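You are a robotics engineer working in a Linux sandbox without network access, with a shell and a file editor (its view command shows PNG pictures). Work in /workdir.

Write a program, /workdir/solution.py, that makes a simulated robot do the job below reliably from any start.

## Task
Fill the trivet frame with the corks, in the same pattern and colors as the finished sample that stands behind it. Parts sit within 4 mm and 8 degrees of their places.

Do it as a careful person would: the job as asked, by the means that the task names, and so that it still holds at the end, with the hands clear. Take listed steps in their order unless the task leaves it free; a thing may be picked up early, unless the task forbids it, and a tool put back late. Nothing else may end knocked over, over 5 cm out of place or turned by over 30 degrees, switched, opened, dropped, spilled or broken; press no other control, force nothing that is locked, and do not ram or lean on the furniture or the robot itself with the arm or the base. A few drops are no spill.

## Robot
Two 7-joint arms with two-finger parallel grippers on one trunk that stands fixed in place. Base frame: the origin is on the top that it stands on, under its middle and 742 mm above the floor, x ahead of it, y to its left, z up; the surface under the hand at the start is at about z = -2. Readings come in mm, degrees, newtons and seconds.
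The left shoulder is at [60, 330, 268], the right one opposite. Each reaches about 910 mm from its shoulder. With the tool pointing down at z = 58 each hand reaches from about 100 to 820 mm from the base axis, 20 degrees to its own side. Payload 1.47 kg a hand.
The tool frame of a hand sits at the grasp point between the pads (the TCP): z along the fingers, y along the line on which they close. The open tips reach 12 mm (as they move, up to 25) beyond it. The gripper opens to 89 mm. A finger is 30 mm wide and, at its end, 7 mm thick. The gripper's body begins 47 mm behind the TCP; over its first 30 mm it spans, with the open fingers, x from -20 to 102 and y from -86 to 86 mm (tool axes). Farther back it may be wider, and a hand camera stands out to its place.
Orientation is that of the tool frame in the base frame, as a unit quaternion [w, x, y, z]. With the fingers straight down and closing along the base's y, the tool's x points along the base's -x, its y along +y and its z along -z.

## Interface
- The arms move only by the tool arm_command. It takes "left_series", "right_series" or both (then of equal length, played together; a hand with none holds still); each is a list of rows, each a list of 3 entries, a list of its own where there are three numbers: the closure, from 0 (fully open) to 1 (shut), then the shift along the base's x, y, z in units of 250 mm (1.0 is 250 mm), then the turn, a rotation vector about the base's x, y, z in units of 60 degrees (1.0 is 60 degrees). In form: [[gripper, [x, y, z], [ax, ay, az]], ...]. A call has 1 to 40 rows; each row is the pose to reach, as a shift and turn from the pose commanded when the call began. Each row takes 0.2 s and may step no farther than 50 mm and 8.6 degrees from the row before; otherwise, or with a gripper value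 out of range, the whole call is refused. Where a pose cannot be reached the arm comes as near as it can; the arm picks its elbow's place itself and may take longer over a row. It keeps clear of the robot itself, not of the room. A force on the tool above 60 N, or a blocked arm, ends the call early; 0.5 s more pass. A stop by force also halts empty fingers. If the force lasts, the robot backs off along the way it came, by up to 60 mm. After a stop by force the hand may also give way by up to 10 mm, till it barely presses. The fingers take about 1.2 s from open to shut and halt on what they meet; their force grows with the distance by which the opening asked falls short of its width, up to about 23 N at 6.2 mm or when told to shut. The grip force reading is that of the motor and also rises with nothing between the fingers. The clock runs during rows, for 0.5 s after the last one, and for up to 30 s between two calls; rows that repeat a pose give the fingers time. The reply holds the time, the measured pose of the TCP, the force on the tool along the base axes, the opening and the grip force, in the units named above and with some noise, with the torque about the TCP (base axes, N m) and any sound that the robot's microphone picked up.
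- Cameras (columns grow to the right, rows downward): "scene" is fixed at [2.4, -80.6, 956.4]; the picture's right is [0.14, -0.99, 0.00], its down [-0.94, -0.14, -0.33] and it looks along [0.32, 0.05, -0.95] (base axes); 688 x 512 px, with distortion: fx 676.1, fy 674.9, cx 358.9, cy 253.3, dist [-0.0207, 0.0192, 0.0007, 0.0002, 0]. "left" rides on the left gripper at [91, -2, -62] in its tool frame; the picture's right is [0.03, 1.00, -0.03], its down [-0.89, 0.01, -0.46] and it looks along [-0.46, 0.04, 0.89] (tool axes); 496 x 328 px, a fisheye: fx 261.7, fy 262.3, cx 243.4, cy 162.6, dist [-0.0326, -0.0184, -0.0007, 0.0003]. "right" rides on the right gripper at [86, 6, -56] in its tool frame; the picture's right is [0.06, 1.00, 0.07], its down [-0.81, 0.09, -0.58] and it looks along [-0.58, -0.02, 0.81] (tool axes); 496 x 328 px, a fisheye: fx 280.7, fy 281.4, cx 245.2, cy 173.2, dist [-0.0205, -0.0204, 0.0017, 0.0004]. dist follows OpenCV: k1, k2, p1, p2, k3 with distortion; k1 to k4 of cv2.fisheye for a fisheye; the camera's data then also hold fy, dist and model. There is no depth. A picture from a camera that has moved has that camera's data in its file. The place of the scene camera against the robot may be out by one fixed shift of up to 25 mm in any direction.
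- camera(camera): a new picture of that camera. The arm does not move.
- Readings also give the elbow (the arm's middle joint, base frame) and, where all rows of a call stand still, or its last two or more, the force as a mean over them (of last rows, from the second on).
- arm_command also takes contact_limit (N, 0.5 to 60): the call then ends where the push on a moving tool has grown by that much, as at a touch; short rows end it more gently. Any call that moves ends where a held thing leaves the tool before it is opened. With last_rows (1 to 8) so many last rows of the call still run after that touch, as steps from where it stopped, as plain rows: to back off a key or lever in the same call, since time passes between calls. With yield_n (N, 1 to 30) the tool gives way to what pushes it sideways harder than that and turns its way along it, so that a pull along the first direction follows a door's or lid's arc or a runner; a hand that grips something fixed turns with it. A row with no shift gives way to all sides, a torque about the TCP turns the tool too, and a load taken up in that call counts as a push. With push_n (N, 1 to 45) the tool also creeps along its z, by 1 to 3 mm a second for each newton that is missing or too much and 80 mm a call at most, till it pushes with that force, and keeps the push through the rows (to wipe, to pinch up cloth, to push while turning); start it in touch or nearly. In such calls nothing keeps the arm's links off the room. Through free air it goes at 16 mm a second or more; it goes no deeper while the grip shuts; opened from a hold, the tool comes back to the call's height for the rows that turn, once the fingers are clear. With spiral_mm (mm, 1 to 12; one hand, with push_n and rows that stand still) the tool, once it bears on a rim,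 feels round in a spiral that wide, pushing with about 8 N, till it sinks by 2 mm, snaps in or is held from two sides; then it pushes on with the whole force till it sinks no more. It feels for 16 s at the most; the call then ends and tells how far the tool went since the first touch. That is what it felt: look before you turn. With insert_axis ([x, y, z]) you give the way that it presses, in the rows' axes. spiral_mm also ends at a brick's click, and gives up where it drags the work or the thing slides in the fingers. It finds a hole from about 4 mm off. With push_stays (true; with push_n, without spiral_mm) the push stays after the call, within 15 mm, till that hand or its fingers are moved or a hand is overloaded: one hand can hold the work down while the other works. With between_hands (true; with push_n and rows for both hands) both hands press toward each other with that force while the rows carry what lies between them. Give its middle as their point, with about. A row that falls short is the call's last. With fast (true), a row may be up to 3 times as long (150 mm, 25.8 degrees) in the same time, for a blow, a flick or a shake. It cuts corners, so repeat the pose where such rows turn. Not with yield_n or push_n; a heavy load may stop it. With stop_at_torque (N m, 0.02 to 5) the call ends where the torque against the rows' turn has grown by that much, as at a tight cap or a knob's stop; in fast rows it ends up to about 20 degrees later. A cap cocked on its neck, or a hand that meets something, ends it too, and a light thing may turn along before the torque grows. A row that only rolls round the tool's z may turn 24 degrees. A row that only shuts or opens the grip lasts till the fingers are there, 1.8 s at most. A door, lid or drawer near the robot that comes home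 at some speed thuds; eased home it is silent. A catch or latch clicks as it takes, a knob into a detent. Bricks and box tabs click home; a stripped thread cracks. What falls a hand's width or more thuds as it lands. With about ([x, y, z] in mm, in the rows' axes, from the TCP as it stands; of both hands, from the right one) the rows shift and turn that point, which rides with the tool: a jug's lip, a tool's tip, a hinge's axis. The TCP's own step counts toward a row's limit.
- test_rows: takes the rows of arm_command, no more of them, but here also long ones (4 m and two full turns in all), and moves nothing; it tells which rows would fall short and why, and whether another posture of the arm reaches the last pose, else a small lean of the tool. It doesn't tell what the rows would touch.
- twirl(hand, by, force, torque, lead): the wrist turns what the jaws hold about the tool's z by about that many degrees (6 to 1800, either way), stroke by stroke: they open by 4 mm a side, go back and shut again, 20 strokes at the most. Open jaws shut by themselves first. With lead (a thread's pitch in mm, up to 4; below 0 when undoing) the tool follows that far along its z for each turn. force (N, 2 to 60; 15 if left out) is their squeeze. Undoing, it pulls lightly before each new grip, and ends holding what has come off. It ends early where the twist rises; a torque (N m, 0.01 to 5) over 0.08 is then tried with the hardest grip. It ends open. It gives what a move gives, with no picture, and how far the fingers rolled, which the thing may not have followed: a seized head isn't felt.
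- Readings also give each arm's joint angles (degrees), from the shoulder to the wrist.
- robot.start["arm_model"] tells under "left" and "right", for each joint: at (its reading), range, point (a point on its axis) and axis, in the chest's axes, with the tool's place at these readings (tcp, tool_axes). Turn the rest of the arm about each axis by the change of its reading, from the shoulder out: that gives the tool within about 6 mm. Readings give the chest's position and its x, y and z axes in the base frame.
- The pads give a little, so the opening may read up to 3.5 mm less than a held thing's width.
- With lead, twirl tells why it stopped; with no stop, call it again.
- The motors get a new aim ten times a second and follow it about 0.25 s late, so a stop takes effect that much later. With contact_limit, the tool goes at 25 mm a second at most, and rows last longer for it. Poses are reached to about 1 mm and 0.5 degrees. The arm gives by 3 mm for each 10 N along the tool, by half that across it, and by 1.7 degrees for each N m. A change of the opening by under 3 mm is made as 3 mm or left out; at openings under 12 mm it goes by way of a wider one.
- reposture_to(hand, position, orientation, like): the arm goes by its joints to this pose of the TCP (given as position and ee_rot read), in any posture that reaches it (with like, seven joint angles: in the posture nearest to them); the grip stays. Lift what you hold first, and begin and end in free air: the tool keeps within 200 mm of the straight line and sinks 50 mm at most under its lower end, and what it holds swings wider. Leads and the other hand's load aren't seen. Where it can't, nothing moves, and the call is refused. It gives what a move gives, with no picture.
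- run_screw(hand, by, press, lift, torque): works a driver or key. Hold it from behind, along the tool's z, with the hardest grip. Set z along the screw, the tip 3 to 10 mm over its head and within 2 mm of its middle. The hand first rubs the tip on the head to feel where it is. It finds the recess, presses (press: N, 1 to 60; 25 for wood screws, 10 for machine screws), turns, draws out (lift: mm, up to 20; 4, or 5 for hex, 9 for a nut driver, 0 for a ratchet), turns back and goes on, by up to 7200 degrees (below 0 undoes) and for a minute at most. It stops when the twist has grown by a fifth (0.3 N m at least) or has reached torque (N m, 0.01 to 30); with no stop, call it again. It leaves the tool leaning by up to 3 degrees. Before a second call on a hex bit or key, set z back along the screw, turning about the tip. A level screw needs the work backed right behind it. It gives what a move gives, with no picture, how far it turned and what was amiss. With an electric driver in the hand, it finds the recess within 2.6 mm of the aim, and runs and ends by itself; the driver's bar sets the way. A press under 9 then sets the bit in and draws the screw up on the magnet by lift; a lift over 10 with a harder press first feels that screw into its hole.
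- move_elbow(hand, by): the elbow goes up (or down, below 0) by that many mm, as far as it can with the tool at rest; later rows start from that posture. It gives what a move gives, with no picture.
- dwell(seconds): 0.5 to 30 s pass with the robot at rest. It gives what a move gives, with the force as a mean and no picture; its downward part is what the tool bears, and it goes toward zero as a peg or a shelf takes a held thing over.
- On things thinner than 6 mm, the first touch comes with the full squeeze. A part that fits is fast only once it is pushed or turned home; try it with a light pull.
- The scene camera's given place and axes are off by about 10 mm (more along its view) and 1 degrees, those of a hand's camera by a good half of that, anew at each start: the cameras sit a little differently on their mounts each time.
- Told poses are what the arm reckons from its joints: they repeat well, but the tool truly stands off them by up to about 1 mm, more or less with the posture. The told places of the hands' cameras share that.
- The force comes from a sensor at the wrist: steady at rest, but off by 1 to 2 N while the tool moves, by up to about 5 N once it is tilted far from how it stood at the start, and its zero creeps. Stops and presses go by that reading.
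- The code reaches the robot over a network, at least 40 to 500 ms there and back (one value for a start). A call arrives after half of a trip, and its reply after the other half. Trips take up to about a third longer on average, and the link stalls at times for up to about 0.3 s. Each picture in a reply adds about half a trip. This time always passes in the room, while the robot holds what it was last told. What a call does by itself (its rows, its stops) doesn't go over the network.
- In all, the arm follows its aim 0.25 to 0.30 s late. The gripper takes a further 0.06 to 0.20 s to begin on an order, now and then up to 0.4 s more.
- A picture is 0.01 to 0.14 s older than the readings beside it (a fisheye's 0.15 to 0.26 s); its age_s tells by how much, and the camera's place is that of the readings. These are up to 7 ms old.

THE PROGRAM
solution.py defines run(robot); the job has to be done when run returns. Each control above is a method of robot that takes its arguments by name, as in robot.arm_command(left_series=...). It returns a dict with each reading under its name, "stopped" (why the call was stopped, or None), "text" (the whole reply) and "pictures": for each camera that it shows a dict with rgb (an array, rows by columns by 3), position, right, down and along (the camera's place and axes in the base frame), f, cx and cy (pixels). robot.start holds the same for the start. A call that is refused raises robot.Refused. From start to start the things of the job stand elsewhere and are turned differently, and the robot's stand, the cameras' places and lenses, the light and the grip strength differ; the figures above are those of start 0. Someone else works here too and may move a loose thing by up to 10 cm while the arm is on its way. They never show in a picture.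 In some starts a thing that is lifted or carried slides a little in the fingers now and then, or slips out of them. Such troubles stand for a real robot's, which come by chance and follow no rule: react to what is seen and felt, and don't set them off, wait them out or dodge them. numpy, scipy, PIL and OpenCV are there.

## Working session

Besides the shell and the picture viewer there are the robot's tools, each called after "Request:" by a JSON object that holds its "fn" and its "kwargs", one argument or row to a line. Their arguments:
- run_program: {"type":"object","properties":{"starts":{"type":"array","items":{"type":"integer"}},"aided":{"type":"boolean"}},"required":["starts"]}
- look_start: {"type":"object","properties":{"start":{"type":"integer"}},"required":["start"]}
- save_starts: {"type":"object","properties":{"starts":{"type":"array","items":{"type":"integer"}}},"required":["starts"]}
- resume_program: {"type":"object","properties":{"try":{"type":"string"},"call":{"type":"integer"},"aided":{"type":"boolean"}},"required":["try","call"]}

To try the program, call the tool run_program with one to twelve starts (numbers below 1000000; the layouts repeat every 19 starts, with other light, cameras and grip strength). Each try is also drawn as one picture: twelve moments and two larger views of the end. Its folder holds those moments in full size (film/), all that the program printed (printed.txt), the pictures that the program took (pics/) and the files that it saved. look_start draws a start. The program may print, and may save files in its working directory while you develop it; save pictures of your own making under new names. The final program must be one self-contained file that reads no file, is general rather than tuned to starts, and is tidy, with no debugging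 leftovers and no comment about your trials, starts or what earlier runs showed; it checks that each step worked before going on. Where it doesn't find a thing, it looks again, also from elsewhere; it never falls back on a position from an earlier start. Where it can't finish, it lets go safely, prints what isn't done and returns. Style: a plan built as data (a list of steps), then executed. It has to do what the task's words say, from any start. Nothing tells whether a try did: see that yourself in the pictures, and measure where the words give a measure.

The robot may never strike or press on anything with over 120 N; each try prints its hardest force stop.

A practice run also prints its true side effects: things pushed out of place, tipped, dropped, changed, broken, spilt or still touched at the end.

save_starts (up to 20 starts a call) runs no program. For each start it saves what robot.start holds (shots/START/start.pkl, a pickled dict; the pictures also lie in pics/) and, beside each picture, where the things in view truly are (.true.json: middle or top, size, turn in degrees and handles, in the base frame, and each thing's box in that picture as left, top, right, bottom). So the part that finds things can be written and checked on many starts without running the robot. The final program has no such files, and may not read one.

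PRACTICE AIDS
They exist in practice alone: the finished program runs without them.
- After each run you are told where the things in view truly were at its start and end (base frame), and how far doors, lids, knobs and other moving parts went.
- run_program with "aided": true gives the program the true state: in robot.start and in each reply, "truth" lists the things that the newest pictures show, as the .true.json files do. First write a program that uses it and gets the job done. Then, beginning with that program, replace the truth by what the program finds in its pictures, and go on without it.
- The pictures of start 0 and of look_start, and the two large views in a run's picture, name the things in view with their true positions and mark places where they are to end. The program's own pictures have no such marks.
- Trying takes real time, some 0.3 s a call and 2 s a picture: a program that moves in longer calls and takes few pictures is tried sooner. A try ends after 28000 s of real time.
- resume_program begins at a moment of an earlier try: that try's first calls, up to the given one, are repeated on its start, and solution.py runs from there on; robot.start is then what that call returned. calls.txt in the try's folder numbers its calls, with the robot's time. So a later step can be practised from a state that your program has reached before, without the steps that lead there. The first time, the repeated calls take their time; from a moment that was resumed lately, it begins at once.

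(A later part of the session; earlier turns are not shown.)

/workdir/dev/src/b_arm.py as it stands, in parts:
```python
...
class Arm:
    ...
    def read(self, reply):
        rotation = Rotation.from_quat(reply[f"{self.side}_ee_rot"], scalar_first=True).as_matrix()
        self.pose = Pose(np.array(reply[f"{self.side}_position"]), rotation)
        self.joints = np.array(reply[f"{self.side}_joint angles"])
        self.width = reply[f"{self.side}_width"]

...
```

```bash
cd /workdir && cat dev/src/c_view.py dev/src/d_cork.py
```

```text
# ---------------------------------------------------------------- pictures

PROFILE_STEP = 0.25
WARM, STAINED = 0.2, 0.1
TABLE_TINT = np.array([1.07, 1.01, 0.92])  # each camera is balanced so that the table shows like this


def warmth(rgb):
    """High on wood and cork, near zero on the table and the cells' floor, in light and shade."""
    return (rgb[..., 0] - rgb[..., 2]) / (rgb[..., 0] + rgb[..., 2] + 12)


def staining(rgb):
    """Positive on a wine-stained cork, about zero or less on everything else in the kit."""
    return (rgb[..., 0] + 2 * rgb[..., 2] - 3 * rgb[..., 1]) / (rgb.sum(-1) + 18)


def kit_coloured(rgb):
    return (warmth(rgb) > WARM) | (staining(rgb) > STAINED)


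def sample(image, pixels):
    flat = pixels.reshape(len(pixels), -1, 2).astype(np.float32)
    values = cv2.remap(image, flat, None, cv2.INTER_CUBIC, borderMode=cv2.BORDER_REPLICATE)
    return values.reshape(pixels.shape[:-1] + image.shape[2:])


class View:
    """A picture with its camera; mount corrects the camera's told place and axes, gains its colours."""

    def __init__(self, picture, mount=np.zeros(6), tool=None, opening=FULL_OPENING, gains=1.0):
        self.picture, self.tool, self.opening = picture, tool, opening
        self.rgb = np.asarray(picture["rgb"] * gains, np.float32)
        told = Pose(np.array(picture["position"]),
                    np.array([picture["right"], picture["down"], picture["along"]]).T)
        self.camera = Pose(placed(told, mount[:3]), told.rotation @ turn(mount[3:]))

    def project(self, points):
        local = seen_from(self.camera, points)
        flat = local[..., :2] / np.maximum(local[..., 2:], 1.0)
        radius = np.linalg.norm(flat, axis=-1, keepdims=True) + 1e-9
        k = self.picture.get("dist", np.zeros(5))
        if self.picture.get("model") == "fisheye":
            angle = np.arctan(radius)
            flat = flat * angle / radius * np.polyval([k[3], k[2], k[1], k[0], 1], np.minimum(angle, 1.3) ** 2)
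        else:
            flat = flat * np.polyval([k[4], k[1], k[0], 1], np.minimum(radius, 1.0) ** 2)
        focal = self.picture["f"], self.picture.get("fy", self.picture["f"])
        return flat * focal + (self.picture["cx"], self.picture["cy"])

    def ground(self, height):
        """A lattice of points at this height, about three pixels apart in the picture."""
        angles = lattice(np.arange(-1.0, 1.0, 0.011), np.arange(-0.66, 0.66, 0.011))
        radius = np.linalg.norm(angles, axis=-1, keepdims=True)
        rays = (angles * np.sinc(radius / np.pi) + np.cos(radius) * Z) @ self.camera.rotation.T
        return self.camera.position + rays * (height - self.camera.position[2]) / np.minimum(rays[..., 2:], -0.01)

    @cached_property
    def usable(self):
        """The pixels that show the room rather than the fingers or the lens's black corners."""
        regions = ndimage.label(cv2.blur(self.rgb, (3, 3)).max(-1) < 9)[0]
        corners = regions[::regions.shape[0] - 1, ::regions.shape[1] - 1]
        hidden = np.isin(regions, corners[corners > 0]).astype(np.uint8)
        if self.tool is not None:
            half, tip = self.opening / 2, tip_reach(self.opening)
            for side, (width, thickness, end) in itertools.product((-1, 1), FINGER_PARTS):
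                box = lattice([-width, width], [side * half, side * (half + thickness)], [tip - end, tip - 60])
                self.fill(hidden, placed(self.tool, box), 1)
        return ndimage.binary_erosion(hidden == 0, iterations=3).astype(np.uint8)

    @lru_cache(maxsize=8)
    def strokes(self, blur):
        """Each pixel's dark line and edge, both as vectors at twice the angle of their normals."""
        if blur:
            return cv2.GaussianBlur(self.strokes(0.0), (0, 0), blur)
        logs = cv2.GaussianBlur(np.log(self.rgb + 15), (0, 0), 0.7) * np.float32((0.7, 0.7, 0.4))
        down, right = np.gradient(logs, axis=(0, 1))
        edge = ((right + 1j * down) ** 2).sum(-1)
        red = logs[..., 0]
        depth = cv2.morphologyEx(red, cv2.MORPH_BLACKHAT, np.ones((5, 5), np.uint8))
        bend = cv2.Sobel(red, -1, 2, 0) - cv2.Sobel(red, -1, 0, 2) + 2j * cv2.Sobel(red, -1, 1, 1)
        slope = np.sqrt(np.abs(edge))
        fields = [self.usable * size * np.exp(1j * np.angle(field))
                  for size, field in ((np.log1p(depth / 0.03), bend), (2.2 * slope / (slope + 0.05), edge))]
        return np.dstack([part for field in fields for part in (field.real, field.imag)]).astype(np.float32)

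    def fill(self, image, points, value):
        pixels = np.round(self.project(points.reshape(-1, 3))).astype(np.int32)
        cv2.fillConvexPoly(image, cv2.convexHull(pixels), value)

    def shows(self, points, corks=()):
        """Which points lie in the picture, and not behind the fingers or these corks."""
        usable = self.usable.copy()
        for cork in corks:
            self.fill(usable, cork.surface(1.5), 0)
        pixels = np.clip(np.round(self.project(points)), 0, np.array(usable.shape[::-1]) - 1).astype(int)
        return usable[pixels[..., 1], pixels[..., 0]] > 0

    def colours(self, points):
        return np.maximum(sample(self.rgb, self.project(points)), 0)

    def profiles(self, points, tangents, reach):
        """Colours across edges: the edges' pixels, their normals, the offsets and the colours there."""
        pixels = self.project(points)
        along = unit(self.project(points + 0.5 * tangents) - pixels)
        normals = along[:, ::-1] * (1, -1)
        offsets = np.arange(-reach - 2.5, reach + 2.6, PROFILE_STEP)
        across = pixels[:, None] + offsets[:, None] * normals[:, None]
        colours = np.mean([sample(self.rgb, across + shift * along[:, None]) for shift in (-1, 0, 1)], axis=0)
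        return pixels, normals, offsets, np.maximum(colours, 0)


def derivative(profiles, order=1, blur=0.7):
    return ndimage.gaussian_filter1d(profiles - profiles.mean(1, keepdims=True), blur / PROFILE_STEP,
                                     axis=1, order=order, mode="nearest") / PROFILE_STEP ** order


def strongest(response, offsets, reach):
    """Offset and height of each profile's best peak within reach; nearer peaks are preferred."""
    peaks = (response >= ndimage.maximum_filter1d(response, 3, axis=1)) & (np.abs(offsets) <= reach)
    best = np.argmax(response * peaks * (1 - 0.5 * (offsets / reach) ** 2), axis=1)
    return offsets[best], (response * peaks)[np.arange(len(best)), best]


# ---------------------------------------------------------------- corks

LIKELY, CERTAIN = 5.0, 6.2


@dataclass(eq=False)
class Cork:
    position: np.ndarray
    axis: np.ndarray
    scale: float
    stained: bool = False
    likeness: float = 0.0

    def surface(self, grow=0.0):
        side = unit(np.cross(self.axis, Z if abs(self.axis[2]) < 0.9 else X))
        angles = np.radians(np.arange(0, 360, 15))[:, None]
        ring = (CORK_RADIUS * self.scale + grow) * (np.cos(angles) * side + np.sin(angles) * np.cross(side, self.axis))
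        return (self.spine(CORK_LENGTH / 2 * self.scale + grow)[:, None] + ring).reshape(-1, 3)

    def spine(self, half):
        return self.position + np.linspace(-half, half, 13)[:, None] * self.axis

    def overlaps(self, other):
        return cdist(self.spine(14 * self.scale), other.spine(14 * other.scale)).min() < 16 * self.scale

    def echoes(self, other, eye):
        """Whether this is just the other cork again, taken to be nearer or farther as seen from eye."""
        aside = np.linalg.norm(np.cross(other.position - eye, unit(self.position - eye)))
        return aside < 10 * self.scale and angle_between(self.axis, other.axis) < 30


def cork_strokes(eye, positions, axes, scale, count):
    """Points along the two rings, sides and ends of corks and over their bodies, as seen from eye."""
    steps, ones = np.linspace(-1, 1, count), np.ones(count)
    strokes = [[(sign * RING_OFFSET * ones, np.arcsin(0.96 * steps), CORK_RADIUS * ones),
                (19 * steps, sign * 1.51 * ones, CORK_RADIUS * ones),
                (sign * (CORK_LENGTH / 2 - 0.3) * ones, steps, (CORK_RADIUS - 1.5) * ones),
                (sign * (CORK_LENGTH / 2 - 0.3) * ones, steps + np.pi, (CORK_RADIUS - 1.0) * ones),
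                (13 * steps, sign * 0.55 * steps, CORK_RADIUS * ones)] for sign in (-1, 1)]
    along, angle, radius = np.transpose(strokes, (2, 1, 0, 3)).reshape(3, -1, count)
    local = scale * np.stack([along, radius * np.cos(angle), radius * np.sin(angle)], axis=-1)
    sides = unit(np.cross(axes, eye - positions))
    return positions[:, None, None] + local @ np.stack([axes, np.cross(sides, axes), sides], axis=1)[:, None]


def cork_likeness(view, positions, axes, scale, blur=0.0, count=13):
    """How well the picture shows two dark rings, an outline and an even body for each of these corks."""
    pixels = view.project(cork_strokes(view.camera.position, positions, axes, scale, count))
    seen = sample(view.strokes(blur), pixels)
    x, y = np.moveaxis(unit(np.gradient(pixels, axis=2)), -1, 0)
    doubled = np.stack([y * y - x * x, -2 * x * y], axis=-1)
    rings = (seen[:, :2, :, :2] * doubled[:, :2]).sum(-1).mean(-1)
    sides, near, far = np.split((seen[:, 2:8, :, 2:] * doubled[:, 2:8]).sum(-1).mean(-1), 3, axis=1)
    body = np.linalg.norm(seen[:, 8:, :, 2:], axis=-1).mean((1, 2))
    return (1.2 * rings.sum(1) + 0.5 * rings.min(1) + 0.7 * sides.sum(1) + 0.5 * sides.min(1)
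            + 0.7 * np.maximum(near, far).sum(1) - 2.0 * body)


def fit_cork(views, guess, freedom=(2.5, 2.5, 6.0, 10.0, 7.0)):
    """The likeliest cork near a guess; freedom is in mm along, across and in depth, then turn and tilt."""
    side = unit(np.cross(Z if abs(guess.axis[2]) < 0.9 else X, guess.axis))
    shifts = np.array([guess.axis, side, unit(sum(view.camera.position - guess.position for view in views))])
    turns = np.radians([side, np.cross(guess.axis, side)])
    random = np.random.default_rng(0)
    mean, spread = np.zeros(5), 0.4 * np.eye(5)
    for blur in [1.0] * 3 + [0.0] * 6:
        tries = random.multivariate_normal(mean, spread, 200)
        positions = guess.position + (tries * freedom)[:, :3] @ shifts
        axes = unit(guess.axis + (tries * freedom)[:, 3:] @ turns)
        likeness = np.mean([cork_likeness(view, positions, axes, guess.scale, blur) for view in views], axis=0)
        best = np.argsort(0.08 * (tries ** 2).sum(1) - likeness)[:20]
        spread = (tries[best] - mean).T @ (tries[best] - mean) / len(best)
        mean = tries[best].mean(0)
    cork = Cork(positions[best].mean(0), unit(axes[best].mean(0)), guess.scale)
    colour = np.median([view.colours(cork.spine(12.0)) for view in views], axis=(0, 1))
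    cork.stained = bool(staining(colour) > STAINED)
    cork.likeness = float(likeness[best[0]] + cork.stained) if kit_coloured(colour) else 0.0
    return cork


def find_corks(view, height, scale, wanted):
    """What may be corks with their middles at about this height, at places that pass the test wanted."""
    places = view.ground(height)
    possible = kit_coloured(view.colours(places)) & view.shows(places) & wanted(places)
    possible &= np.linalg.norm(places - view.camera.position, axis=-1) < 1.8 * (view.camera.position[2] - height)
    if not possible.any():
        return []
    axes = [turn(yaw * Z) @ X for yaw in range(0, 180, 12)]
    likeness = np.zeros(possible.shape + (len(axes),))
    for index, axis in enumerate(axes):
        likeness[possible, index] = cork_likeness(view, places[possible], np.tile(axis, (possible.sum(), 1)), scale, 1.5, 5)
    peaks = np.argwhere((likeness == ndimage.maximum_filter(likeness, 3, mode="wrap")) & (likeness > 1.0))
    peaks = sorted(peaks, key=lambda peak: -likeness[tuple(peak)])[:50]
    return [fit_cork([view], Cork(places[i, j], axes[k], scale)) for i, j, k in peaks]


def surroundings(view, cork):
    """A cork's own colour and the colours all round it."""
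    around = cork.scale * DIRECTIONS[:, :2] @ [33 * cork.axis, 20 * np.cross(Z, cork.axis)]
    return np.median(view.colours(cork.spine(12.0)), axis=0), view.colours(cork.position + around)


def blending(view, cork):
    """The share of what lies round a cork that is of its own colour."""
    own, around = map(staining if cork.stained else warmth, surroundings(view, cork))
    return np.mean(around > 0.6 * own)


def stands_out(view, cork):
    """Whether a cork shows as a lone spot; one that is lighter than the ground may be close to something."""
    own, around = surroundings(view, cork)
    return blending(view, cork) < (0.27 if own[0] > np.median(around[:, 0]) else 0.1)


def distinct(corks, views):
    """The likely ones of these corks; of several in one place or line of sight, the likeliest."""
    def same(cork, other):
        return cork.overlaps(other) or all(cork.echoes(other, view.camera.position) for view in views)

    kept = []
    for cork in sorted(corks, key=lambda cork: -cork.likeness):
        if cork.likeness > LIKELY and not any(same(cork, other) for other in kept):
            kept.append(cork)
    return kept
```

```bash
cd /workdir && cat dev/src/e_frame.py dev/src/f_sample.py; cat dev/ed.py dev/rec.py dev/rep.sh
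```

```text
# ---------------------------------------------------------------- the frame

Slot = namedtuple("Slot", "cell half stained along_y")


@dataclass(eq=False)
class Frame:
    """The trivet frame: its pose is that of the middle of its floor."""
    position: np.ndarray
    rotation: np.ndarray
    scale: float
    support: float = 0.0

    @property
    def yaw(self):
        return heading(self.rotation[:, 0])

    @property
    def table(self):
        return self.position[2] - FLOOR_HEIGHT * self.scale

    def at(self, points):
        """Where points given in the kit's proportions lie."""
        return placed(self, self.scale * np.asarray(points, float))

    def covers(self, points, grow=0.0):
        return np.abs(seen_from(self, points)[..., :2]).max(-1) < FRAME_HALF * self.scale + grow

    def top(self, points):
        """The height of the frame under these points; -inf beside it."""
        local = np.abs(seen_from(self, points)[..., :2]) / self.scale
        on_divider = (np.abs(local - PITCH / 2) < (PITCH - CELL) / 2).any(-1)
        height = np.select([local.max(-1) > FRAME_HALF, local.max(-1) > INNER_HALF, on_divider],
                           [-np.inf, RIM_HEIGHT, DIVIDER_HEIGHT], 0.0)
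        return self.position[2] + self.scale * height

    def cork_in(self, slot):
        """A cork as it is to lie in this slot."""
        along, across = (Y, X) if slot.along_y else (X, Y)
        middle = PITCH * np.append(slot.cell, 0) + CORK_RADIUS * (slot.half * across + Z)
        return Cork(self.at(middle), self.rotation @ along, self.scale, slot.stained)

    def borders(self, eye):
        """Points where wood borders on floor or table as seen from eye, and the ways into the wood."""
        eye = seen_from(self, eye) / self.scale
        points, inward = [], []
        for out in (X, Y, -X, -Y):
            along = np.cross(Z, out)
            outer_height = RIM_HEIGHT if eye @ out < FRAME_HALF else 0.0
            for place in np.linspace(-0.92, 0.92, 24):
                points.append(FRAME_HALF * (out + place * along) + outer_height * Z)
                inward.append(-out)
            for (row, column), place in itertools.product(CELLS, np.linspace(-0.36, 0.36, 6)):
                wall = row * PITCH + CELL / 2
                height = 0.0 if eye @ out < wall else RIM_HEIGHT if row == 1 else DIVIDER_HEIGHT
                points.append(wall * out + (column * PITCH + place * CELL) * along + height * Z)
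                inward.append(out)
        return self.at(points), np.array(inward) @ self.rotation.T


def fit_frame(view, guess, filled=(), corks=(), stiffness=(0, 0, 0, 100, 100, 0)):
    """Draw a guess of the frame onto its edges; support tells what share of them was found.

    The corks in the filled slots and the other corks hide edges; stiffness ties the pose to the guess."""
    def moved(change):
        return replace(guess, position=guess.position + change[:3], rotation=turn(change[3:]) @ turn(guess.yaw * Z))

    change = np.zeros(6)
    for reach in (7, 4, 2, 1.5):
        frame = moved(change)
        points, inward = frame.borders(view.camera.position)
        beside = points - 1.5 * inward
        rays = view.camera.position - beside
        steps = beside[:, None] + np.arange(1.0, 14.0)[:, None] * (rays / rays[:, 2:])[:, None]
        visible = view.shows(beside, [*map(frame.cork_in, filled), *corks]) & (frame.top(steps) < steps[..., 2]).all(1)
        if visible.sum() < 20:
            return replace(guess, support=0.0)
        points, inward = points[visible], inward[visible]
        pixels, normals, offsets, colours = view.profiles(points, np.cross(inward, Z), reach)
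        rise = derivative(warmth(colours))
        contrast = np.linalg.norm(derivative(colours) * (0.3, 0.5, 1.0), axis=-1)
        offset, strength = strongest((rise if reach > 2 else contrast) * (rise > 0.015), offsets, reach)
        found = strength > 0
        local, targets = seen_from(frame, points[found]), (pixels + offset[:, None] * normals)[found]

        def misses(change):
            return ((view.project(placed(moved(change), local)) - targets) * normals[found]).sum(1)

        change = robust_fit(misses, change, np.add(stiffness, 0.01), reach / 4)
    found[found] = np.abs(misses(change)) < 0.9
    crosswise = np.abs(inward @ frame.rotation[:, 0]) > 0.5
    support = min((found[group].sum() + 4) / (group.sum() + 8) for group in (crosswise, ~crosswise))
    return replace(moved(change), support=support)


def spot_frame(view, around, span, scales, yaw=0.0, filled=()):
    """Rough guesses of the frame near a place, best first; filled lists the slots that hold corks."""
    size = 2.5
    steps = np.arange(-span - 100, span + 100, size)
    ground = around + lattice(steps, steps, DIVIDER_HEIGHT)
    warm = cv2.GaussianBlur(np.clip(warmth(view.rgb), 0, 0.6), (0, 0), 0.8)
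    warm = cv2.GaussianBlur(sample(warm, view.project(ground)) * view.shows(ground), (0, 0), 1.0)
    warm += np.indices(warm.shape).sum(0) % 2 * np.float32(0.06)
    patch = lattice(np.arange(-39, 40) * size, np.arange(-39, 40) * size)
    best, guesses = [], []
    options = list(itertools.product(yaw + np.arange(-45, 45, 3.0), scales))
    for yaw, scale in options:
        local = (patch @ turn(yaw * Z))[..., :2] / scale
        wood = np.abs(local).max(-1) < FRAME_HALF
        template = wood.astype(np.float32)
        for cell in CELLS:
            inside = np.abs(local - np.multiply(cell, PITCH)).max(-1) < CELL / 2 - 1
            template[inside] = 0.15 + 0.3 * sum(slot.cell == cell for slot in filled)
        best.append(cv2.matchTemplate(warm, cv2.GaussianBlur(template, (0, 0), 1.0), cv2.TM_CCOEFF_NORMED))
    match, choice = np.max(best, axis=0), np.argmax(best, axis=0)
    for i, j in zip(*np.nonzero((match == ndimage.maximum_filter(match, 15)) & (match > 0.35))):
        yaw, scale = options[choice[i, j]]
        guesses.append(Frame(ground[i + 39, j + 39] - DIVIDER_HEIGHT * Z, turn(yaw * Z), scale, float(match[i, j])))
    return sorted(guesses, key=lambda frame: -frame.support)[:3]


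def turned_like(frame, yaw):
    """The same square frame, described with the quarter turn that brings it nearest to yaw."""
    return replace(frame, rotation=frame.rotation @ turn(90 * round(wrap(yaw - frame.yaw) / 90) * Z))


def solve_mount(views, frames, table):
    """The camera's mount error and the frame that make sightings from several poses agree.

    The camera's height is settled by the table's rough height. Returns the mount, the frame and
    the largest disagreement that is left."""
    def misses(values):
        rows = []
        for view, frame in zip(views, frames):
            camera = View(view.picture, values[:6]).camera
            position = placed(camera, seen_from(view.camera, frame.position) * values[10] / frame.scale)
            rotation = camera.rotation @ view.camera.rotation.T @ frame.rotation
            rows.append(np.r_[position - values[6:9], 2.5 * turn_between(turn(values[9] * Z), rotation)])
        return np.array(rows)

    def ties(values):
        return np.r_[0.06 * values[:3], 0.5 * values[3:6], 0.2 * (values[8] - FLOOR_HEIGHT - table)]

    start = np.r_[np.zeros(6), frames[0].position, frames[0].yaw, frames[0].scale]
    values = least_squares(lambda values: np.r_[misses(values).ravel(), ties(values)], start, x_scale="jac").x
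    return values[:6], Frame(values[6:9], turn(values[9] * Z), values[10], 1.0), np.abs(misses(values)).max()


def long_rail_evidence(view, frame):
    """For each corner in sight, how much more its joint looks as if the long rails ran along x."""
    evidence = []
    for signs in itertools.product((-1, 1), repeat=2):
        darkness = []
        for along, across in ((X, Y), (Y, X)):
            seam = INNER_HALF * across + (INNER_HALF + np.linspace(3, 9, 5))[:, None] * along
            points = frame.at(seam * (*signs, 0) + RIM_HEIGHT * Z)
            if view.shows(points).all():
                _, _, offsets, colours = view.profiles(points, frame.rotation @ along, 1.0)
                ridge = derivative(np.log(colours[..., 0] + 12), 2).mean(0)
                darkness.append(ridge[np.abs(offsets) <= 1].max())
        if len(darkness) == 2:
            evidence.append(darkness[0] - darkness[1])
    return evidence


# ---------------------------------------------------------------- the sample

SAMPLE_SLOPE, SAMPLE_MIDDLE = 60.0, 120.0


@dataclass
class Sample:
    """The finished trivet on its stand; x runs up its face and y along the rail it stands on.

    pattern tells for each cell whether its corks are stained and whether they lie along y."""
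    position: np.ndarray
    yaw: float
    scale: float
    pattern: dict = None

    def at(self, points):
        face = Pose(self.position, turn(self.yaw * Z) @ turn(-SAMPLE_SLOPE * Y))
        return placed(face, self.scale * points)

    def top(self, points, grow=0.0):
        """The height of the sample and its stand under these points; -inf beside them."""
        local, grow = (points - self.position) @ turn(self.yaw * Z) / self.scale, grow / self.scale
        depth, side = local[..., 0], np.abs(local[..., 1])
        height = np.interp(depth + grow, [-45, 40], [-75, 78])
        over = (side < FRAME_HALF + grow) & (depth > -58 - grow) & (depth < 115 + grow)
        return np.where(over, self.position[2] + self.scale * height, -np.inf)

    def hides(self, points, eye):
        """Which points lie under the sample or, as seen from eye, behind it."""
        sight = points + np.multiply.outer(np.linspace(0, 0.7, 15), eye - points)
        return (self.top(sight, 4.0) > sight[..., 2]).any(0)


def read_sample(view, frame):
    """Find the sample behind the frame; its pattern stays None unless every cell reads clearly."""
    smooth = cv2.GaussianBlur(view.rgb, (0, 0), 1.5)
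    stained = np.clip((staining(smooth) - 0.05) / 0.15, 0, 1)
    plain = np.clip((warmth(smooth) - 0.12) / 0.12, 0, 1) * (1 - stained)
    kinds = np.where(view.usable[..., None] > 0, np.dstack([stained, plain]), np.float32(0.4))
    middles = PITCH * np.pad(CELLS, ((0, 0), (0, 1)))
    inside = (middles[:, None, None] + lattice([-18, 0, 18], [-18, 0, 18])).reshape(-1, 3)
    rim = np.array([(INNER_HALF + 4) * out + place * np.cross(Z, out)
                    for out in (X, Y, -X, -Y) for place in np.linspace(-66, 66, 9)])

    def match(places, yaw):
        points = places[:, None] + Sample(np.zeros(3), yaw, frame.scale).at(np.vstack([inside, rim]))
        seen = sample(kinds, view.project(points))
        cells = seen[:, :len(inside)].reshape(len(places), 9, -1, 2).mean(2)
        return (cells * (2.0, 1.0)).max(-1).sum(-1) + 3 * seen[:, len(inside):, 1].mean(1)

    height = frame.table + SAMPLE_MIDDLE * frame.scale
    places = lattice(frame.position[0] + np.arange(130, 440, 7), frame.position[1] + np.arange(-280, 280, 7), height)
    places, yaws = places.reshape(-1, 3), np.arange(-50, 51, 10.0)
    matches = np.array([match(places, yaw) for yaw in yaws])
    yaw, place = np.unravel_index(matches.argmax(), matches.shape)
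    position, yaw = places[place], yaws[yaw]
    for step in (3.0, 2.0, 1.0):
        places = position + step * lattice(*[np.arange(-2, 3)] * 3).reshape(-1, 3)
        yaws = yaw + step * np.arange(-2, 3)
        matches = np.array([match(places, yaw) for yaw in yaws]) - 1e-3 * (places[:, 2] - height) ** 2
        yaw, place = np.unravel_index(matches.argmax(), matches.shape)
        position, yaw = places[place], yaws[yaw]

    found = Sample(position, yaw, frame.scale)
    steps = np.arange(-14, 15, 2.0)
    points = found.at(middles[:, None, None] + lattice(steps, steps))
    shares = sample(kinds, view.project(points)).mean((1, 2))
    brightness = np.log(view.colours(points)[..., 0] + 12)
    grooves = np.array([profile[:, np.abs(steps) > 7].mean(1) - profile[:, np.abs(steps) < 5].min(1)
                        for profile in (brightness.mean(2), brightness.mean(1))])
    if shares.max(1).min() > 0.7 and np.abs(grooves[0] - grooves[1]).min() > 0.05:
        found.pattern = {cell: (bool(share[0] > share[1]), bool(groove[0] > groove[1]))
                         for cell, share, groove in zip(CELLS, shares, grooves.T)}
    return found


import re
def sub(f,a,b,n=1):
    p='/workdir/dev/src/'+f+'.py'; s=open(p).read(); assert s.count(a)>=1,(f,a); assert n==0 or s.count(a)==n,(f,a,s.count(a)); open(p,'w').write(s.replace(a,b))
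def cut(f,a,b,new):
    "replace from marker a up to (not including) marker b (None: end)"
    p='/workdir/dev/src/'+f+'.py'; s=open(p).read(); i=s.index(a); j=s.index(b,i+1) if b else len(s); open(p,'w').write(s[:i]+new+s[j:])


class _Rec:
    def __init__(s, robot):
        s._r = robot; s.start = robot.start; s.Refused = robot.Refused; s.log = [('start', {}, dict(robot.start))]
    def __getattr__(s, name):
        def call(**kw):
            try: r = getattr(s._r, name)(**kw)
            except s.Refused as e:
                s.log.append((name, kw, str(e))); print('  #REFUSED', name, e); raise
            s.log.append((name, kw, dict(r)))
            extra = [l[:150] for l in r.get('text', '').split('\n') if not l.startswith(('t:', 'left', 'right', 'chest', 'taken', 'pictures', 'hardest', 'stops so', 'head')) and 'as much as was asked' not in l]
            if extra: print('  #', name, extra)
            for h in ('left', 'right'):
                if h + '_elbow' in r and (r[h + '_elbow'][2] < 380 or r[h + '_elbow'][0] < -100): print('  # elbow', h, r[h + '_elbow'])
            return r
        return call
_run = run
_views = []
_look = Arm.look
_init = Bench.__init__
def _keep(self, robot):
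    global _bench
    _bench = self; _init(self, robot)
Bench.__init__ = _keep
def _state():
    b = _bench; f = b.frame; s = b.sample; ck = lambda cs: [(c.position, c.axis, c.scale, c.stained, c.likeness) for c in cs]
    return dict(frame=f and (f.position, f.rotation, f.scale), sample=s and (s.position, s.yaw, s.scale, s.pattern), table=b.table, fence=b.fence, slots=[tuple(x) for x in b.slots], filled=[tuple(x) for x in b.filled],
                loose=ck(b.loose), vacated=ck(b.vacated), mounts=[a.mount for a in b.arms], holding=bool(b.grip))
def _logged(self):
    import sys
    v = _look(self); f = sys._getframe(1)
    if f.f_code.co_name == 'look_at': f = f.f_back
    _views.append(dict(call=len(self.robot.log) - 1, side=self.side, mount=self.mount.copy(), gains=self.gains.copy(), tool=tuple(self.pose), opening=self.width, tag=f.f_code.co_name, state=_state())); return v
Arm.look = _logged
def debug(*a): print('   ', *a)
def run(robot):
    import pickle, traceback, builtins
    rec = _Rec(robot)
    np.set_printoptions(precision=1, suppress=True, linewidth=200, legacy='1.25')
    globals()['print'] = lambda *a: builtins.print(f'[{len(rec.log) - 1}]', *a)
    try: _run(rec)
    except Exception: builtins.print(traceback.format_exc())
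    finally:
        print('cpu', round(time.process_time()))
        pickle.dump((rec.log, _views), open('log.pkl', 'wb')); builtins.print('\n' * 3000)
#!/bin/sh
# brief report of runs: only the unusual lines
for d in /workdir/runs/$1*; do echo "== $(basename $d)"; grep -v '^$' $d/printed.txt | grep -v '\] fold\|\] lift\|\] find the\|\] calibrate\|\] read the\|\] fill \|  pick\|  seat\|  down\|  check\|\] free the\|\] inspect the\|\] put a' | sed 's/array//g; s/; the commanded pose is now the measured one//' | cut -c1-${2:-170} | uniq | head -${3:-30}; done
```

```bash
cd /workdir && cat dev/kin.py; ls runs; cat dev/slips.py
```

```text
"kinematic dry run of the job on recorded states. usage: kin.py part nparts seed"
exec(open('/workdir/dev/h.py').read())
import builtins
S=pickle.load(open('/workdir/dev/states.pkl','rb'))
class Refused(Exception): pass
class Kin:
    Refused=Refused
    def __init__(s,start): s.start=start; s.n=Counter()
    def reply(s,a,q):
        p=a.forward(q)[0]
        return {a.side+'_ee_rot':Rotation.from_matrix(p.rotation).as_quat(scalar_first=True),a.side+'_position':p.position,a.side+'_joint angles':q,a.side+'_width':max(a.opening,s.w),'stopped':None}
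    def arm_command(s,left_series=None,right_series=None,**k):
        a=s.b.arms[left_series is None]; q=a.joints; rows=left_series or right_series
        if len(rows)>4 and not k: s.n['rows',bool(s.b.grip)]+=sys._getframe(4).f_code.co_name=='try_going'
        for g,d,r in rows:
            goal=Pose(a.aim.position+250*np.array(d),turn(60*np.array(r))@a.aim.rotation)
            for _ in range(4):
                J,m=a.forward(q)[1],a.miss(q,goal); st=-np.linalg.pinv(J)@m
                if abs(q[6]+st[6])>max(abs(q[6]),160): st=np.r_[-np.linalg.pinv(J[:,:6])@m,0]
                q=q+st
        return s.reply(a,q)
    def reposture_to(s,hand,position,orientation,like):
        s.n['swing',bool(s.b.grip)]+=1
        return s.reply(s.b.arms[hand=='right'],np.array(like))
debug=lambda *a:None
class V:
    def __init__(s,t): s.tool=t
Arm.look=lambda a:V(a.pose)
def review_grip(b,p): b.arms[0].robot.w=p.width; return p
def see_held(b,v,held): return replace(b.grip.cork,position=placed(v.tool,held))
sight_frame=lambda *a:True
note_corks=lambda *a:None
fit_cork=lambda v,g,*a:replace(g,likeness=9)
def inspect(b): view_frame(b)
REVIEW[0]=Step('inspect',inspect,tries=2)
_lg=let_go
def let_go(b):
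    g=b.grip; c=replace(g.cork,position=placed(g.arm.aim,seen_from(g.pose,g.cork.position)),axis=g.arm.aim.rotation@(g.cork.axis@g.pose.rotation))
    if not b.frame.covers(c.position): b.loose.append(c)
    _lg(b)
def survey(b):
    aside,near,far=VIEWPOINTS[b.surveys%3]; b.surveys+=1
    for arm in b.arms_for(b.frame.position):
        arm.set_fingers(FULL_OPENING); y=b.frame.position[1]+aside*np.sign(arm.shoulder[1])
        for x,yaws in [(near,[180,160,200]),(far,[0])]:
            if not b.look_at(arm,np.array([x,y,b.table]),yaws,OVERVIEW_GAP): print('  noview',arm.side,x)
    for c in b.loose[::5]: look_closely(b,c.position,rng.uniform(0,360))
def make(name,seed):
    global rng
    rng=np.random.default_rng(seed); start,s=S[name]; r=Kin(start); r.w=0; b=r.b=Bench(r)
    for a in b.arms: a.read(r.reply(a,a.joints)); a.aim=a.pose
    execute(b,preparation(b)[:4])
    b.sample=Sample(*s['sample']); b.table=s['table']; b.fence[:]=s['fence']; adopt_frame(b,Frame(*s['frame'])); b.room=np.maximum(b.room,b.fence); b.make_room(b.sample.position)
    b.slots=[Slot(*x) for x in s['slots']]; b.loose=[Cork(*x) for x in s['loose']]
    for c in b.loose: c.likeness=9
    b.slots=[s for k in (True,False) for s in [s for s in b.slots if s.stained==k][:sum(c.stained==k for c in b.loose)]]
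    for _ in range(50*(seed%2)):
        f=replace(b.frame,position=b.frame.position+turn(rng.uniform(0,360)*Z)@X*rng.uniform(40,100),rotation=turn((b.frame.yaw+rng.uniform(-40,40))*Z))
        edge=f.at(lattice(np.linspace(-90,90,9),np.linspace(-90,90,9)))
        if not any(f.covers(c.position,45) for c in b.loose) and b.skyline(edge).max()<b.table+40: adopt_frame(b,f); break
    return r,b
_go=Bench.go
def go(b,arm,goal):
    try: return _go(b,arm,goal)
    except Setback:
        if os.environ.get('WHY'):
            global print
            p=print; print=builtins.print; print(sys._getframe(2).f_code.co_name,arm.side,bool(b.grip),np.round(arm.joints)); why(b,arm,goal); print=p
        raise
Bench.go=go
if __name__=='__main__':
  part,nparts,seed=map(int,sys.argv[1:4])
  names=list({int(n[9:])%19:n for n in S}.values())
  for name in sys.argv[4:] or names[part::nparts]:
    out=[]; print=lambda *a: out.append(' '.join(map(str,a))); t=time.time()
    r,b=make(name,seed)
    execute(b,[Step('survey',survey)]); spare=6
    while spare and b.open_slots():
        if not execute(b,remaining_work(b)[:7]):
            spare-=1
            if not execute(b,RELEASE): execute(b,LAST_RESORT)
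        execute(b,REVIEW)
    execute(b,withdrawal(b))
    builtins.print(name,int(name[9:])%19,len(b.open_slots()),[r.n[k] for k in [('swing',False),('rows',False),('swing',True),('rows',True)]],round(time.time()-t),dict(Counter(o.strip() for o in out if o.startswith(('  ','the ')))),flush=True)
002_start9
003_start0
004_start0
006_start0
007_start13
007_start16
007_start4
008_start0
008_start1
008_start10
008_start2
008_start3
008_start5
008_start6
008_start7
008_start8
008_start9
009_start1
009_start11
009_start12
009_start14
009_start15
009_start17
009_start18
010_start0
010_start10
011_start0
011_start10
012_start59
012_start60
012_start61
012_start68
012_start73
012_start74
014_start69
014_start70
014_start72
014_start73
014_start74
014_start79
015_start100
015_start101
015_start102
015_start103
015_start104
015_start109
015_start113
015_start96
018_start203
018_start212
018_start213
018_start216
018_start217
018_start237
019_start216
020_start209
020_start210
020_start211
020_start212
020_start214
020_start215
020_start217
020_start219
import glob,re,pickle,numpy as np
np.set_printoptions(precision=1,suppress=True,linewidth=200)
for d in sorted(glob.glob('runs/0[12]*')):
    L=open(d+'/printed.txt').read().split('\n'); p=None; sl=[]; n=0
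    for l in L:
        m=re.search(r'pick .*(True|False) \[(.*)\]',l)
        if m: p=np.array(m[2].split(),float); n+=1
        m=re.search(r'^\[(\d+)\].*seat .* held \[(.*?)\]',l)
        if m and p is not None:
            h=np.array(m[2].split(),float)
            if np.linalg.norm(h-p)>2.6: sl.append(np.round(h-p,1).tolist())
            p=h
    log,vs=pickle.load(open(d+'/log.pkl','rb')); dr=[]
    for i,(nm,k,r) in enumerate(log):
        if isinstance(r,dict) and 'left the tool' in str(r.get('stopped')):
            h='left' if 'left_series' in k or k.get('hand')=='left' else 'right'
            j=i
            while not(isinstance(log[j][2],dict) and len(log[j][1].get(h+'_series',[]))==1 and log[j][2][h+'_gripper_force']>8): j-=1
            dr.append((nm[:3],round(r['t']-log[j][2]['t'],1),round(np.linalg.norm(np.subtract(r[h+'_position'],log[j][2][h+'_position']))),round(log[j][2][h+'_gripper_force'])))
    if sl or dr: print(d[5:],n,'slides',sl,'drops',dr)
```

```bash
cd /workdir && export OMP_NUM_THREADS=1 OPENBLAS_NUM_THREADS=1 && python dev/slips.py; cat dev/h.py | head -70; sh dev/rep.sh 020_start211 200 60
```

```text
010_start0 26 slides [[0.5, 1.0, 2.8]] drops [('arm', 5.6, 336, 23), ('arm', 1.8, 32, 23), ('arm', 4.7, 178, 23), ('arm', 3.1, 112, 23)]
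011_start10 18 slides [[0.1, 0.3, 3.2], [-0.5, 0.1, 2.8]] drops []
014_start73 22 slides [] drops [('arm', 5.4, 189, 20)]
014_start74 19 slides [[-0.2, -0.0, 3.3]] drops [('arm', 4.7, 185, 22)]
014_start79 21 slides [] drops [('arm', 4.4, 241, 27)]
015_start109 21 slides [] drops [('arm', 3.9, 101, 22)]
015_start113 18 slides [[0.4, -0.6, 3.1]] drops [('arm', 9.8, 276, 22), ('arm', 5.6, 163, 22)]
018_start216 21 slides [] drops [('arm', 3.6, 120, 23)]
019_start216 10 slides [] drops [('arm', 9.0, 472, 25)]
020_start211 19 slides [[0.5, 0.2, 3.5]] drops [('rep', 4.1, 162, 20)]
020_start214 30 slides [[0.5, 0.0, 2.7]] drops [('arm', 7.0, 184, 22), ('arm', 5.8, 272, 22)]
020_start219 21 slides [[1.2, -0.4, 2.9]] drops [('rep', 3.8, 237, 18), ('arm', 4.4, 123, 19)]
import glob,pickle,json,time,sys,os
exec(''.join(open(f).read() for f in sorted(glob.glob('/workdir/dev/src/*.py'))))
np.set_printoptions(precision=2,suppress=True,linewidth=200)
def load(d):
    log,vs=pickle.load(open(d+'/log.pkl','rb')); out=[]
    for v in vs:
        r=log[v['call']][2]; w=View(r['pictures'][v['side']],v['mount'],Pose(*v['tool']),v['opening'],v.get('gains',1.0)); w.tag=v['tag']; w.side=v['side']; w.truth=r.get('truth'); w.call=v['call']; w.extra=v; out.append(w)
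    return log,out
def sheet(ims,name,cols=4,z=1):
    ims=[cv2.resize(np.clip(i,0,255).astype(np.uint8),None,fx=z,fy=z,interpolation=cv2.INTER_CUBIC) for i in ims]
    while len(ims)%cols: ims.append(0*ims[0])
    cv2.imwrite(name,np.vstack([np.hstack(ims[i:i+cols]) for i in range(0,len(ims),cols)])[...,::-1])
def dots(im,px,c=(0,255,0),z=1):
    for p in px.reshape(-1,2):
        x,y=np.round((p+.5)*z-.5).astype(int)
        if 0<=x<im.shape[1] and 0<=y<im.shape[0]: im[y,x]=c
    return im
def label(im,t,p=(3,12),c=(0,255,0)): cv2.putText(im,str(t),tuple(int(x) for x in p),0,.4,c,1); return im
def unproject(v,px,z):
    p=v.picture; K=np.array([[p['f'],0,p['cx']],[0,p['fy'],p['cy']],[0,0,1]]); px=np.array(px,float).reshape(-1,1,2)
    u=(cv2.fisheye.undistortPoints(px,K,np.array(p['dist'])) if p.get('model')=='fisheye' else cv2.undistortPoints(px,K,np.array(p['dist'])))[:,0]
    r=np.c_[u,np.ones(len(u))]@v.camera.rotation.T
    return v.camera.position+r*((z-v.camera.position[2])/r[:,2:])
def dataset():
    out=[]
    for d in pickle.load(open('/workdir/dev/set.pkl','rb')):
        v=View(d['picture'],d['mount'],Pose(*d['tool']),d['opening']); v.run=d['run'][9:]; v.side=d['side']; v.tag=d['tag']; v.frame=Frame(*d['frame'])
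        T=list(d['truth'])
        for t in d['seen']:
            if 'cork' in t['name'] and min(distance(np.array(t['centre']),np.array(k['centre'])) for k in T)>5: T.append(t)
        v.truth=T; out.append(v)
    return out
def draw(im,v,c,col=(0,255,0),z=1):
    px=v.project(cork_strokes(v.camera.position,c.position[None],c.axis[None],c.scale,9))[0,:6]
    for p in px: cv2.polylines(im,[np.round(((p+.5)*z-.5)*16).astype(np.int32)],False,col,1,cv2.LINE_AA,4)
    return im
class FakeRobot:
    def __init__(s,n=0): s.start=pickle.load(open(f'/workdir/shots/{n}/start.pkl','rb'))
def restore(log,v):
    class R: start=dict(log[0][2])
    last=[r for n,k,r in log[:v.call] if isinstance(r,dict) and 'left_position' in r][-1]; R.start.update({k:x for k,x in last.items() if k.startswith(('left','right'))})
    b=Bench(R); s=v.extra['state']; b.frame=s['frame'] and Frame(*s['frame']); b.sample=s['sample'] and Sample(*s['sample']); b.table=s['table']; b.fence[:]=s['fence']; b.frame and adopt_frame(b,b.frame); b.room=np.maximum(b.room,b.fence); b.sample and b.make_room(b.sample.position)
    b.slots=[Slot(*x) for x in s['slots']]; b.filled={Slot(*x) for x in s['filled']}; b.loose=[Cork(*x) for x in s['loose']]; b.vacated=[Cork(*x) for x in s['vacated']]
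    for a,m in zip(b.arms,s['mounts']): a.mount=m; a.opening=a.width
    b.out=[a for a in b.arms if a.side==v.side]
    return b
debug=print
def at_call(log,vs,c,side):
    "bench as after call c (state of the next picture's eve)"
    import copy
    v=copy.copy([v for v in vs if v.call>c][0]); v.call=c+1; v.side=side
    return restore(log,v)
def why(b,arm,goal):
    ends,o=(arm.aim,goal),arm.opening
    print('ends',arm.aim.position,goal.position,np.array([b.headroom(p,o) for p in ends]),np.array([b.exposure(p,o) for p in ends]))
    for rise,lw in [(r,LEEWAY) for r in RISES]:
        height = min(pose.position[2] for pose in ends) + rise
        up, down = b.way_out(arm.aim, o, height, lw), b.way_out(goal, o, height, lw)[::-1]
        start, end, up, down = up[-1], down[0], up[1:], down[1:]
        first, last = arm.follow(arm.joints, up), arm.posture(end,3.0)
        if first is None or last is None: print(rise,first is None,last is None); continue
        arc=arm.arc(first,last); E=np.array([b.overhang(p,o) for p in arc])
        print(rise,np.round(first),np.round(last),arm.follow(last,down) is None,round(min(b.headroom(p,o) for p in arc+up+down)),round(E.max()),15*E.max(0).argmax())
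== 020_start211
[57]     boards 4 [(([ 351.8, -160.6,    0.6]), 232, 143, 0.91), (([287.6, 352.5,   0.6]), 293, 156, 0.91)] 18
[71]     corks Counter({(False, True): 10, (True, True): 8})
[131]   the cork is not seen to lie in its slot
[135]     inspect 4 weakest [9.5 7.5 7.2] strays [] 0.92
[173]   # reposture_to ['stopped (left hand): the held thing left the tool']
[173]   the left arm was stopped on its way
[178]     inspect 6 weakest [9.2 7.7 7.3] strays [] 0.94
[217]   #REFUSED reposture_to it found no way there; nothing moved
[217]   the left arm: it found no way there; nothing moved
[230]     inspect 8 weakest [8.  7.8 7.5] strays [] 0.94
[254]     boards 4 [(([ 351.2, -159.7,    0.6]), 230, 144, 0.91), (([286.7, 352. ,   0.6]), 293, 159, 0.91)] 17
[273]     corks Counter({(True, True): 8, (False, True): 1})
[277]   the left arm was stopped on its way
[278]   the left arm fell short of its aim
[279] the left arm fell short of its aim
[286]     inspect 9 weakest [8.1 7.6 6.7] strays [] 0.89
[290]   the left arm was stopped on its way
[291]   the left arm fell short of its aim
[292] the left arm fell short of its aim
[299]     inspect 9 weakest [7.9 7.3 6.7] strays [] 0.89
[303]   the left arm was stopped on its way
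[304]   the left arm fell short of its aim
[305] the left arm fell short of its aim
[312]     inspect 9 weakest [7.9 7.6 6.7] strays [] 0.92
[327]   the cork is not seen to lie in its slot
[331]     inspect 9 weakest [7.8 7.6 7.4] strays [(([-0.8, 40.5, 11.4]), ([ 1.,  0., -0.]), 7.6)] 0.88
[335]     roll left True [ 0.5 -0.3 -0.3] [ 5.3 -4.  -1.5]
[337]       end [  6.7  -1.7 -15.7]
[343]     inspect 9 weakest [7.8 7.7 7.3] strays [(([-0.7, 42.6, 11.3]), ([ 1., -0., -0.]), 7.8)] 0.93
[347]     roll left True [ 0.6 -0.7 -0.6] [ 8.  -7.2 -1.2]
[349]       end [ 10.7  -1.6 -14.6]
[355]     inspect 10 weakest [8.  7.6 7.3] strays [] 0.93
[385]   the cork is not seen to lie in its slot
[389]     inspect 11 weakest [7.8 7.8 7.4] strays [(([-48.9,  -3.7,  11.4]), ([ 1., -0., -0.]), 9.1)] 0.89
[393]     roll left True [ 0.6 -0.  -0.2] [10.4 -9.6 -1.5]
[395]       end [ 14.4  -2.2 -15.7]
[401]     inspect 12 weakest [7.6 7.6 7.4] strays [] 0.82
[508]   the left arm was stopped on its way
[509]   the left arm fell short of its aim
[510] the left arm fell short of its aim
[517]     inspect 17 weakest [7.2 7.  6.2] strays [] 0.76
[521]   the left arm was stopped on its way
[522]   the left arm fell short of its aim
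[523] the left arm fell short of its aim
[530]     inspect 17 weakest [7.1 6.9 6.5] strays [] 0.85
[534]   the left arm was stopped on its way
[535]   the left arm fell short of its aim
[536] the left arm fell short of its aim
[543]     inspect 17 weakest [7.4 6.7 6.3] strays [] 0.84
[547]   the left arm was stopped on its way
[548]   the left arm fell short of its aim
[549] the left arm fell short of its aim
[556]     inspect 17 weakest [7.4 6.6 6.3] strays [] 0.89
[560]   the left arm was stopped on its way
[561]   the left arm fell short of its aim
[562] the left arm fell short of its aim
[569]     inspect 17 weakest [7.2 6.7 6.3] strays [] 0.85
[573]   the left arm was stopped on its way
[574]   the left arm fell short of its aim
[575] the left arm fell short of its aim
```

```bash
cd /workdir && cat > dev/falls.py <<'E'
import glob,re,sys,numpy as np
from collections import defaultdict
S=defaultdict(list)
for d in sorted(sum([glob.glob('runs/'+p+'*') for p in sys.argv[1:]],[])):
    L=open(d+'/printed.txt').read().split('\n'); h=None
    for i,l in enumerate(L):
        m=re.search(r'fill (\w+) slot (\w)',l)
        if m: k=m[2]
        m=re.search(r'down (\w+) height ([-\d.]+)',l)
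        if m: h=float(m[2])
        m=re.search(r'  check \[(.*?)\]',l)
        if m: S[k,int(h//1.5)*1.5].append('not seen' in L[i+1])
for k in sorted(S): print(k,len(S[k]),sum(S[k]))
E
python dev/falls.py 014 015 018 020
```

```text
('A', -1.5) 1 0
('A', 0.0) 102 2
('A', 1.5) 11 1
('A', 3.0) 38 1
('A', 4.5) 64 5
('A', 6.0) 19 6
('A', 7.5) 3 1
('B', -1.5) 1 0
('B', 0.0) 40 1
('B', 1.5) 60 1
('B', 3.0) 46 0
('B', 4.5) 65 2
('B', 6.0) 16 2
('B', 7.5) 2 0
('B', 10.5) 1 0
```

```bash
cd /workdir && cp -r dev/src dev/src_v4 && grep -l REFUSED runs/*/printed.txt | while read f; do echo $f; grep REFUSED $f | cut -c1-150; done; cat dev/call.py; cat dev/mkstates.py
```

```text
runs/012_start60/printed.txt
[277]   #REFUSED reposture_to it found no way there; nothing moved
runs/015_start102/printed.txt
[242]   #REFUSED reposture_to it found no way there; nothing moved
[311]   #REFUSED reposture_to it found no way there; nothing moved
runs/015_start109/printed.txt
[444]   #REFUSED reposture_to it found no way there; nothing moved
runs/015_start96/printed.txt
[413]   #REFUSED reposture_to it found no way there; nothing moved
runs/018_start213/printed.txt
[67]   #REFUSED reposture_to it found no way there; nothing moved
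runs/020_start210/printed.txt
[404]   #REFUSED reposture_to it found no way there; nothing moved
runs/020_start211/printed.txt
[217]   #REFUSED reposture_to it found no way there; nothing moved
runs/020_start214/printed.txt
[251]   #REFUSED reposture_to it found no way there; nothing moved
exec(open('/workdir/dev/h.py').read())
# usage: call.py run side call...
log,vs=load('runs/'+sys.argv[1]); h=sys.argv[2]
for c in sys.argv[3:]:
    n,k,r=log[int(c)]
    if isinstance(r,str): print(c,n,{a:np.array(b) for a,b in k.items()},r); continue
    rows=k.get(h+'_series')
    print(c,n,(len(rows),np.array(rows[-1][1])*250,np.array(rows[-1][2])*60) if rows else np.array(k.get('position',[])),k.get('contact_limit',''),'->',r.get(h+'_position'),r.get(h+'_joint angles'),r.get(h+'_contact_force'),r.get(h+'_width'),[l[-110:] for l in r['text'].split('\n') if 'asked' in l or 'short' in l or 'reach' in l or 'stopped' in l])
exec(open('/workdir/dev/h.py').read())
S={}
for d in sorted(glob.glob('runs/0*_*')):
    try: log,vs=load(d)
    except Exception: continue
    v=[v for v in vs if v.tag=='review_grip' and 'state' in v.extra]
    if v:
        s=v[0].extra['state']; L=[c for c in s['loose'] if c[4]>=CERTAIN or 15<c[0][2]-s['table']<24]
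        for c in vs[-1].extra['state']['vacated']:
            if not any(Cork(*c).overlaps(Cork(*o)) for o in L): L.append(c)
        s['loose']=L; n=Counter(c[3] for c in L)
        if n[True]+n[False]>=17: S[d[5:]]=({k:x for k,x in log[0][2].items() if k!='pictures'},s)
print(sorted({int(n[9:])%19 for n in S}))
pickle.dump(S,open('dev/states.pkl','wb'))
```

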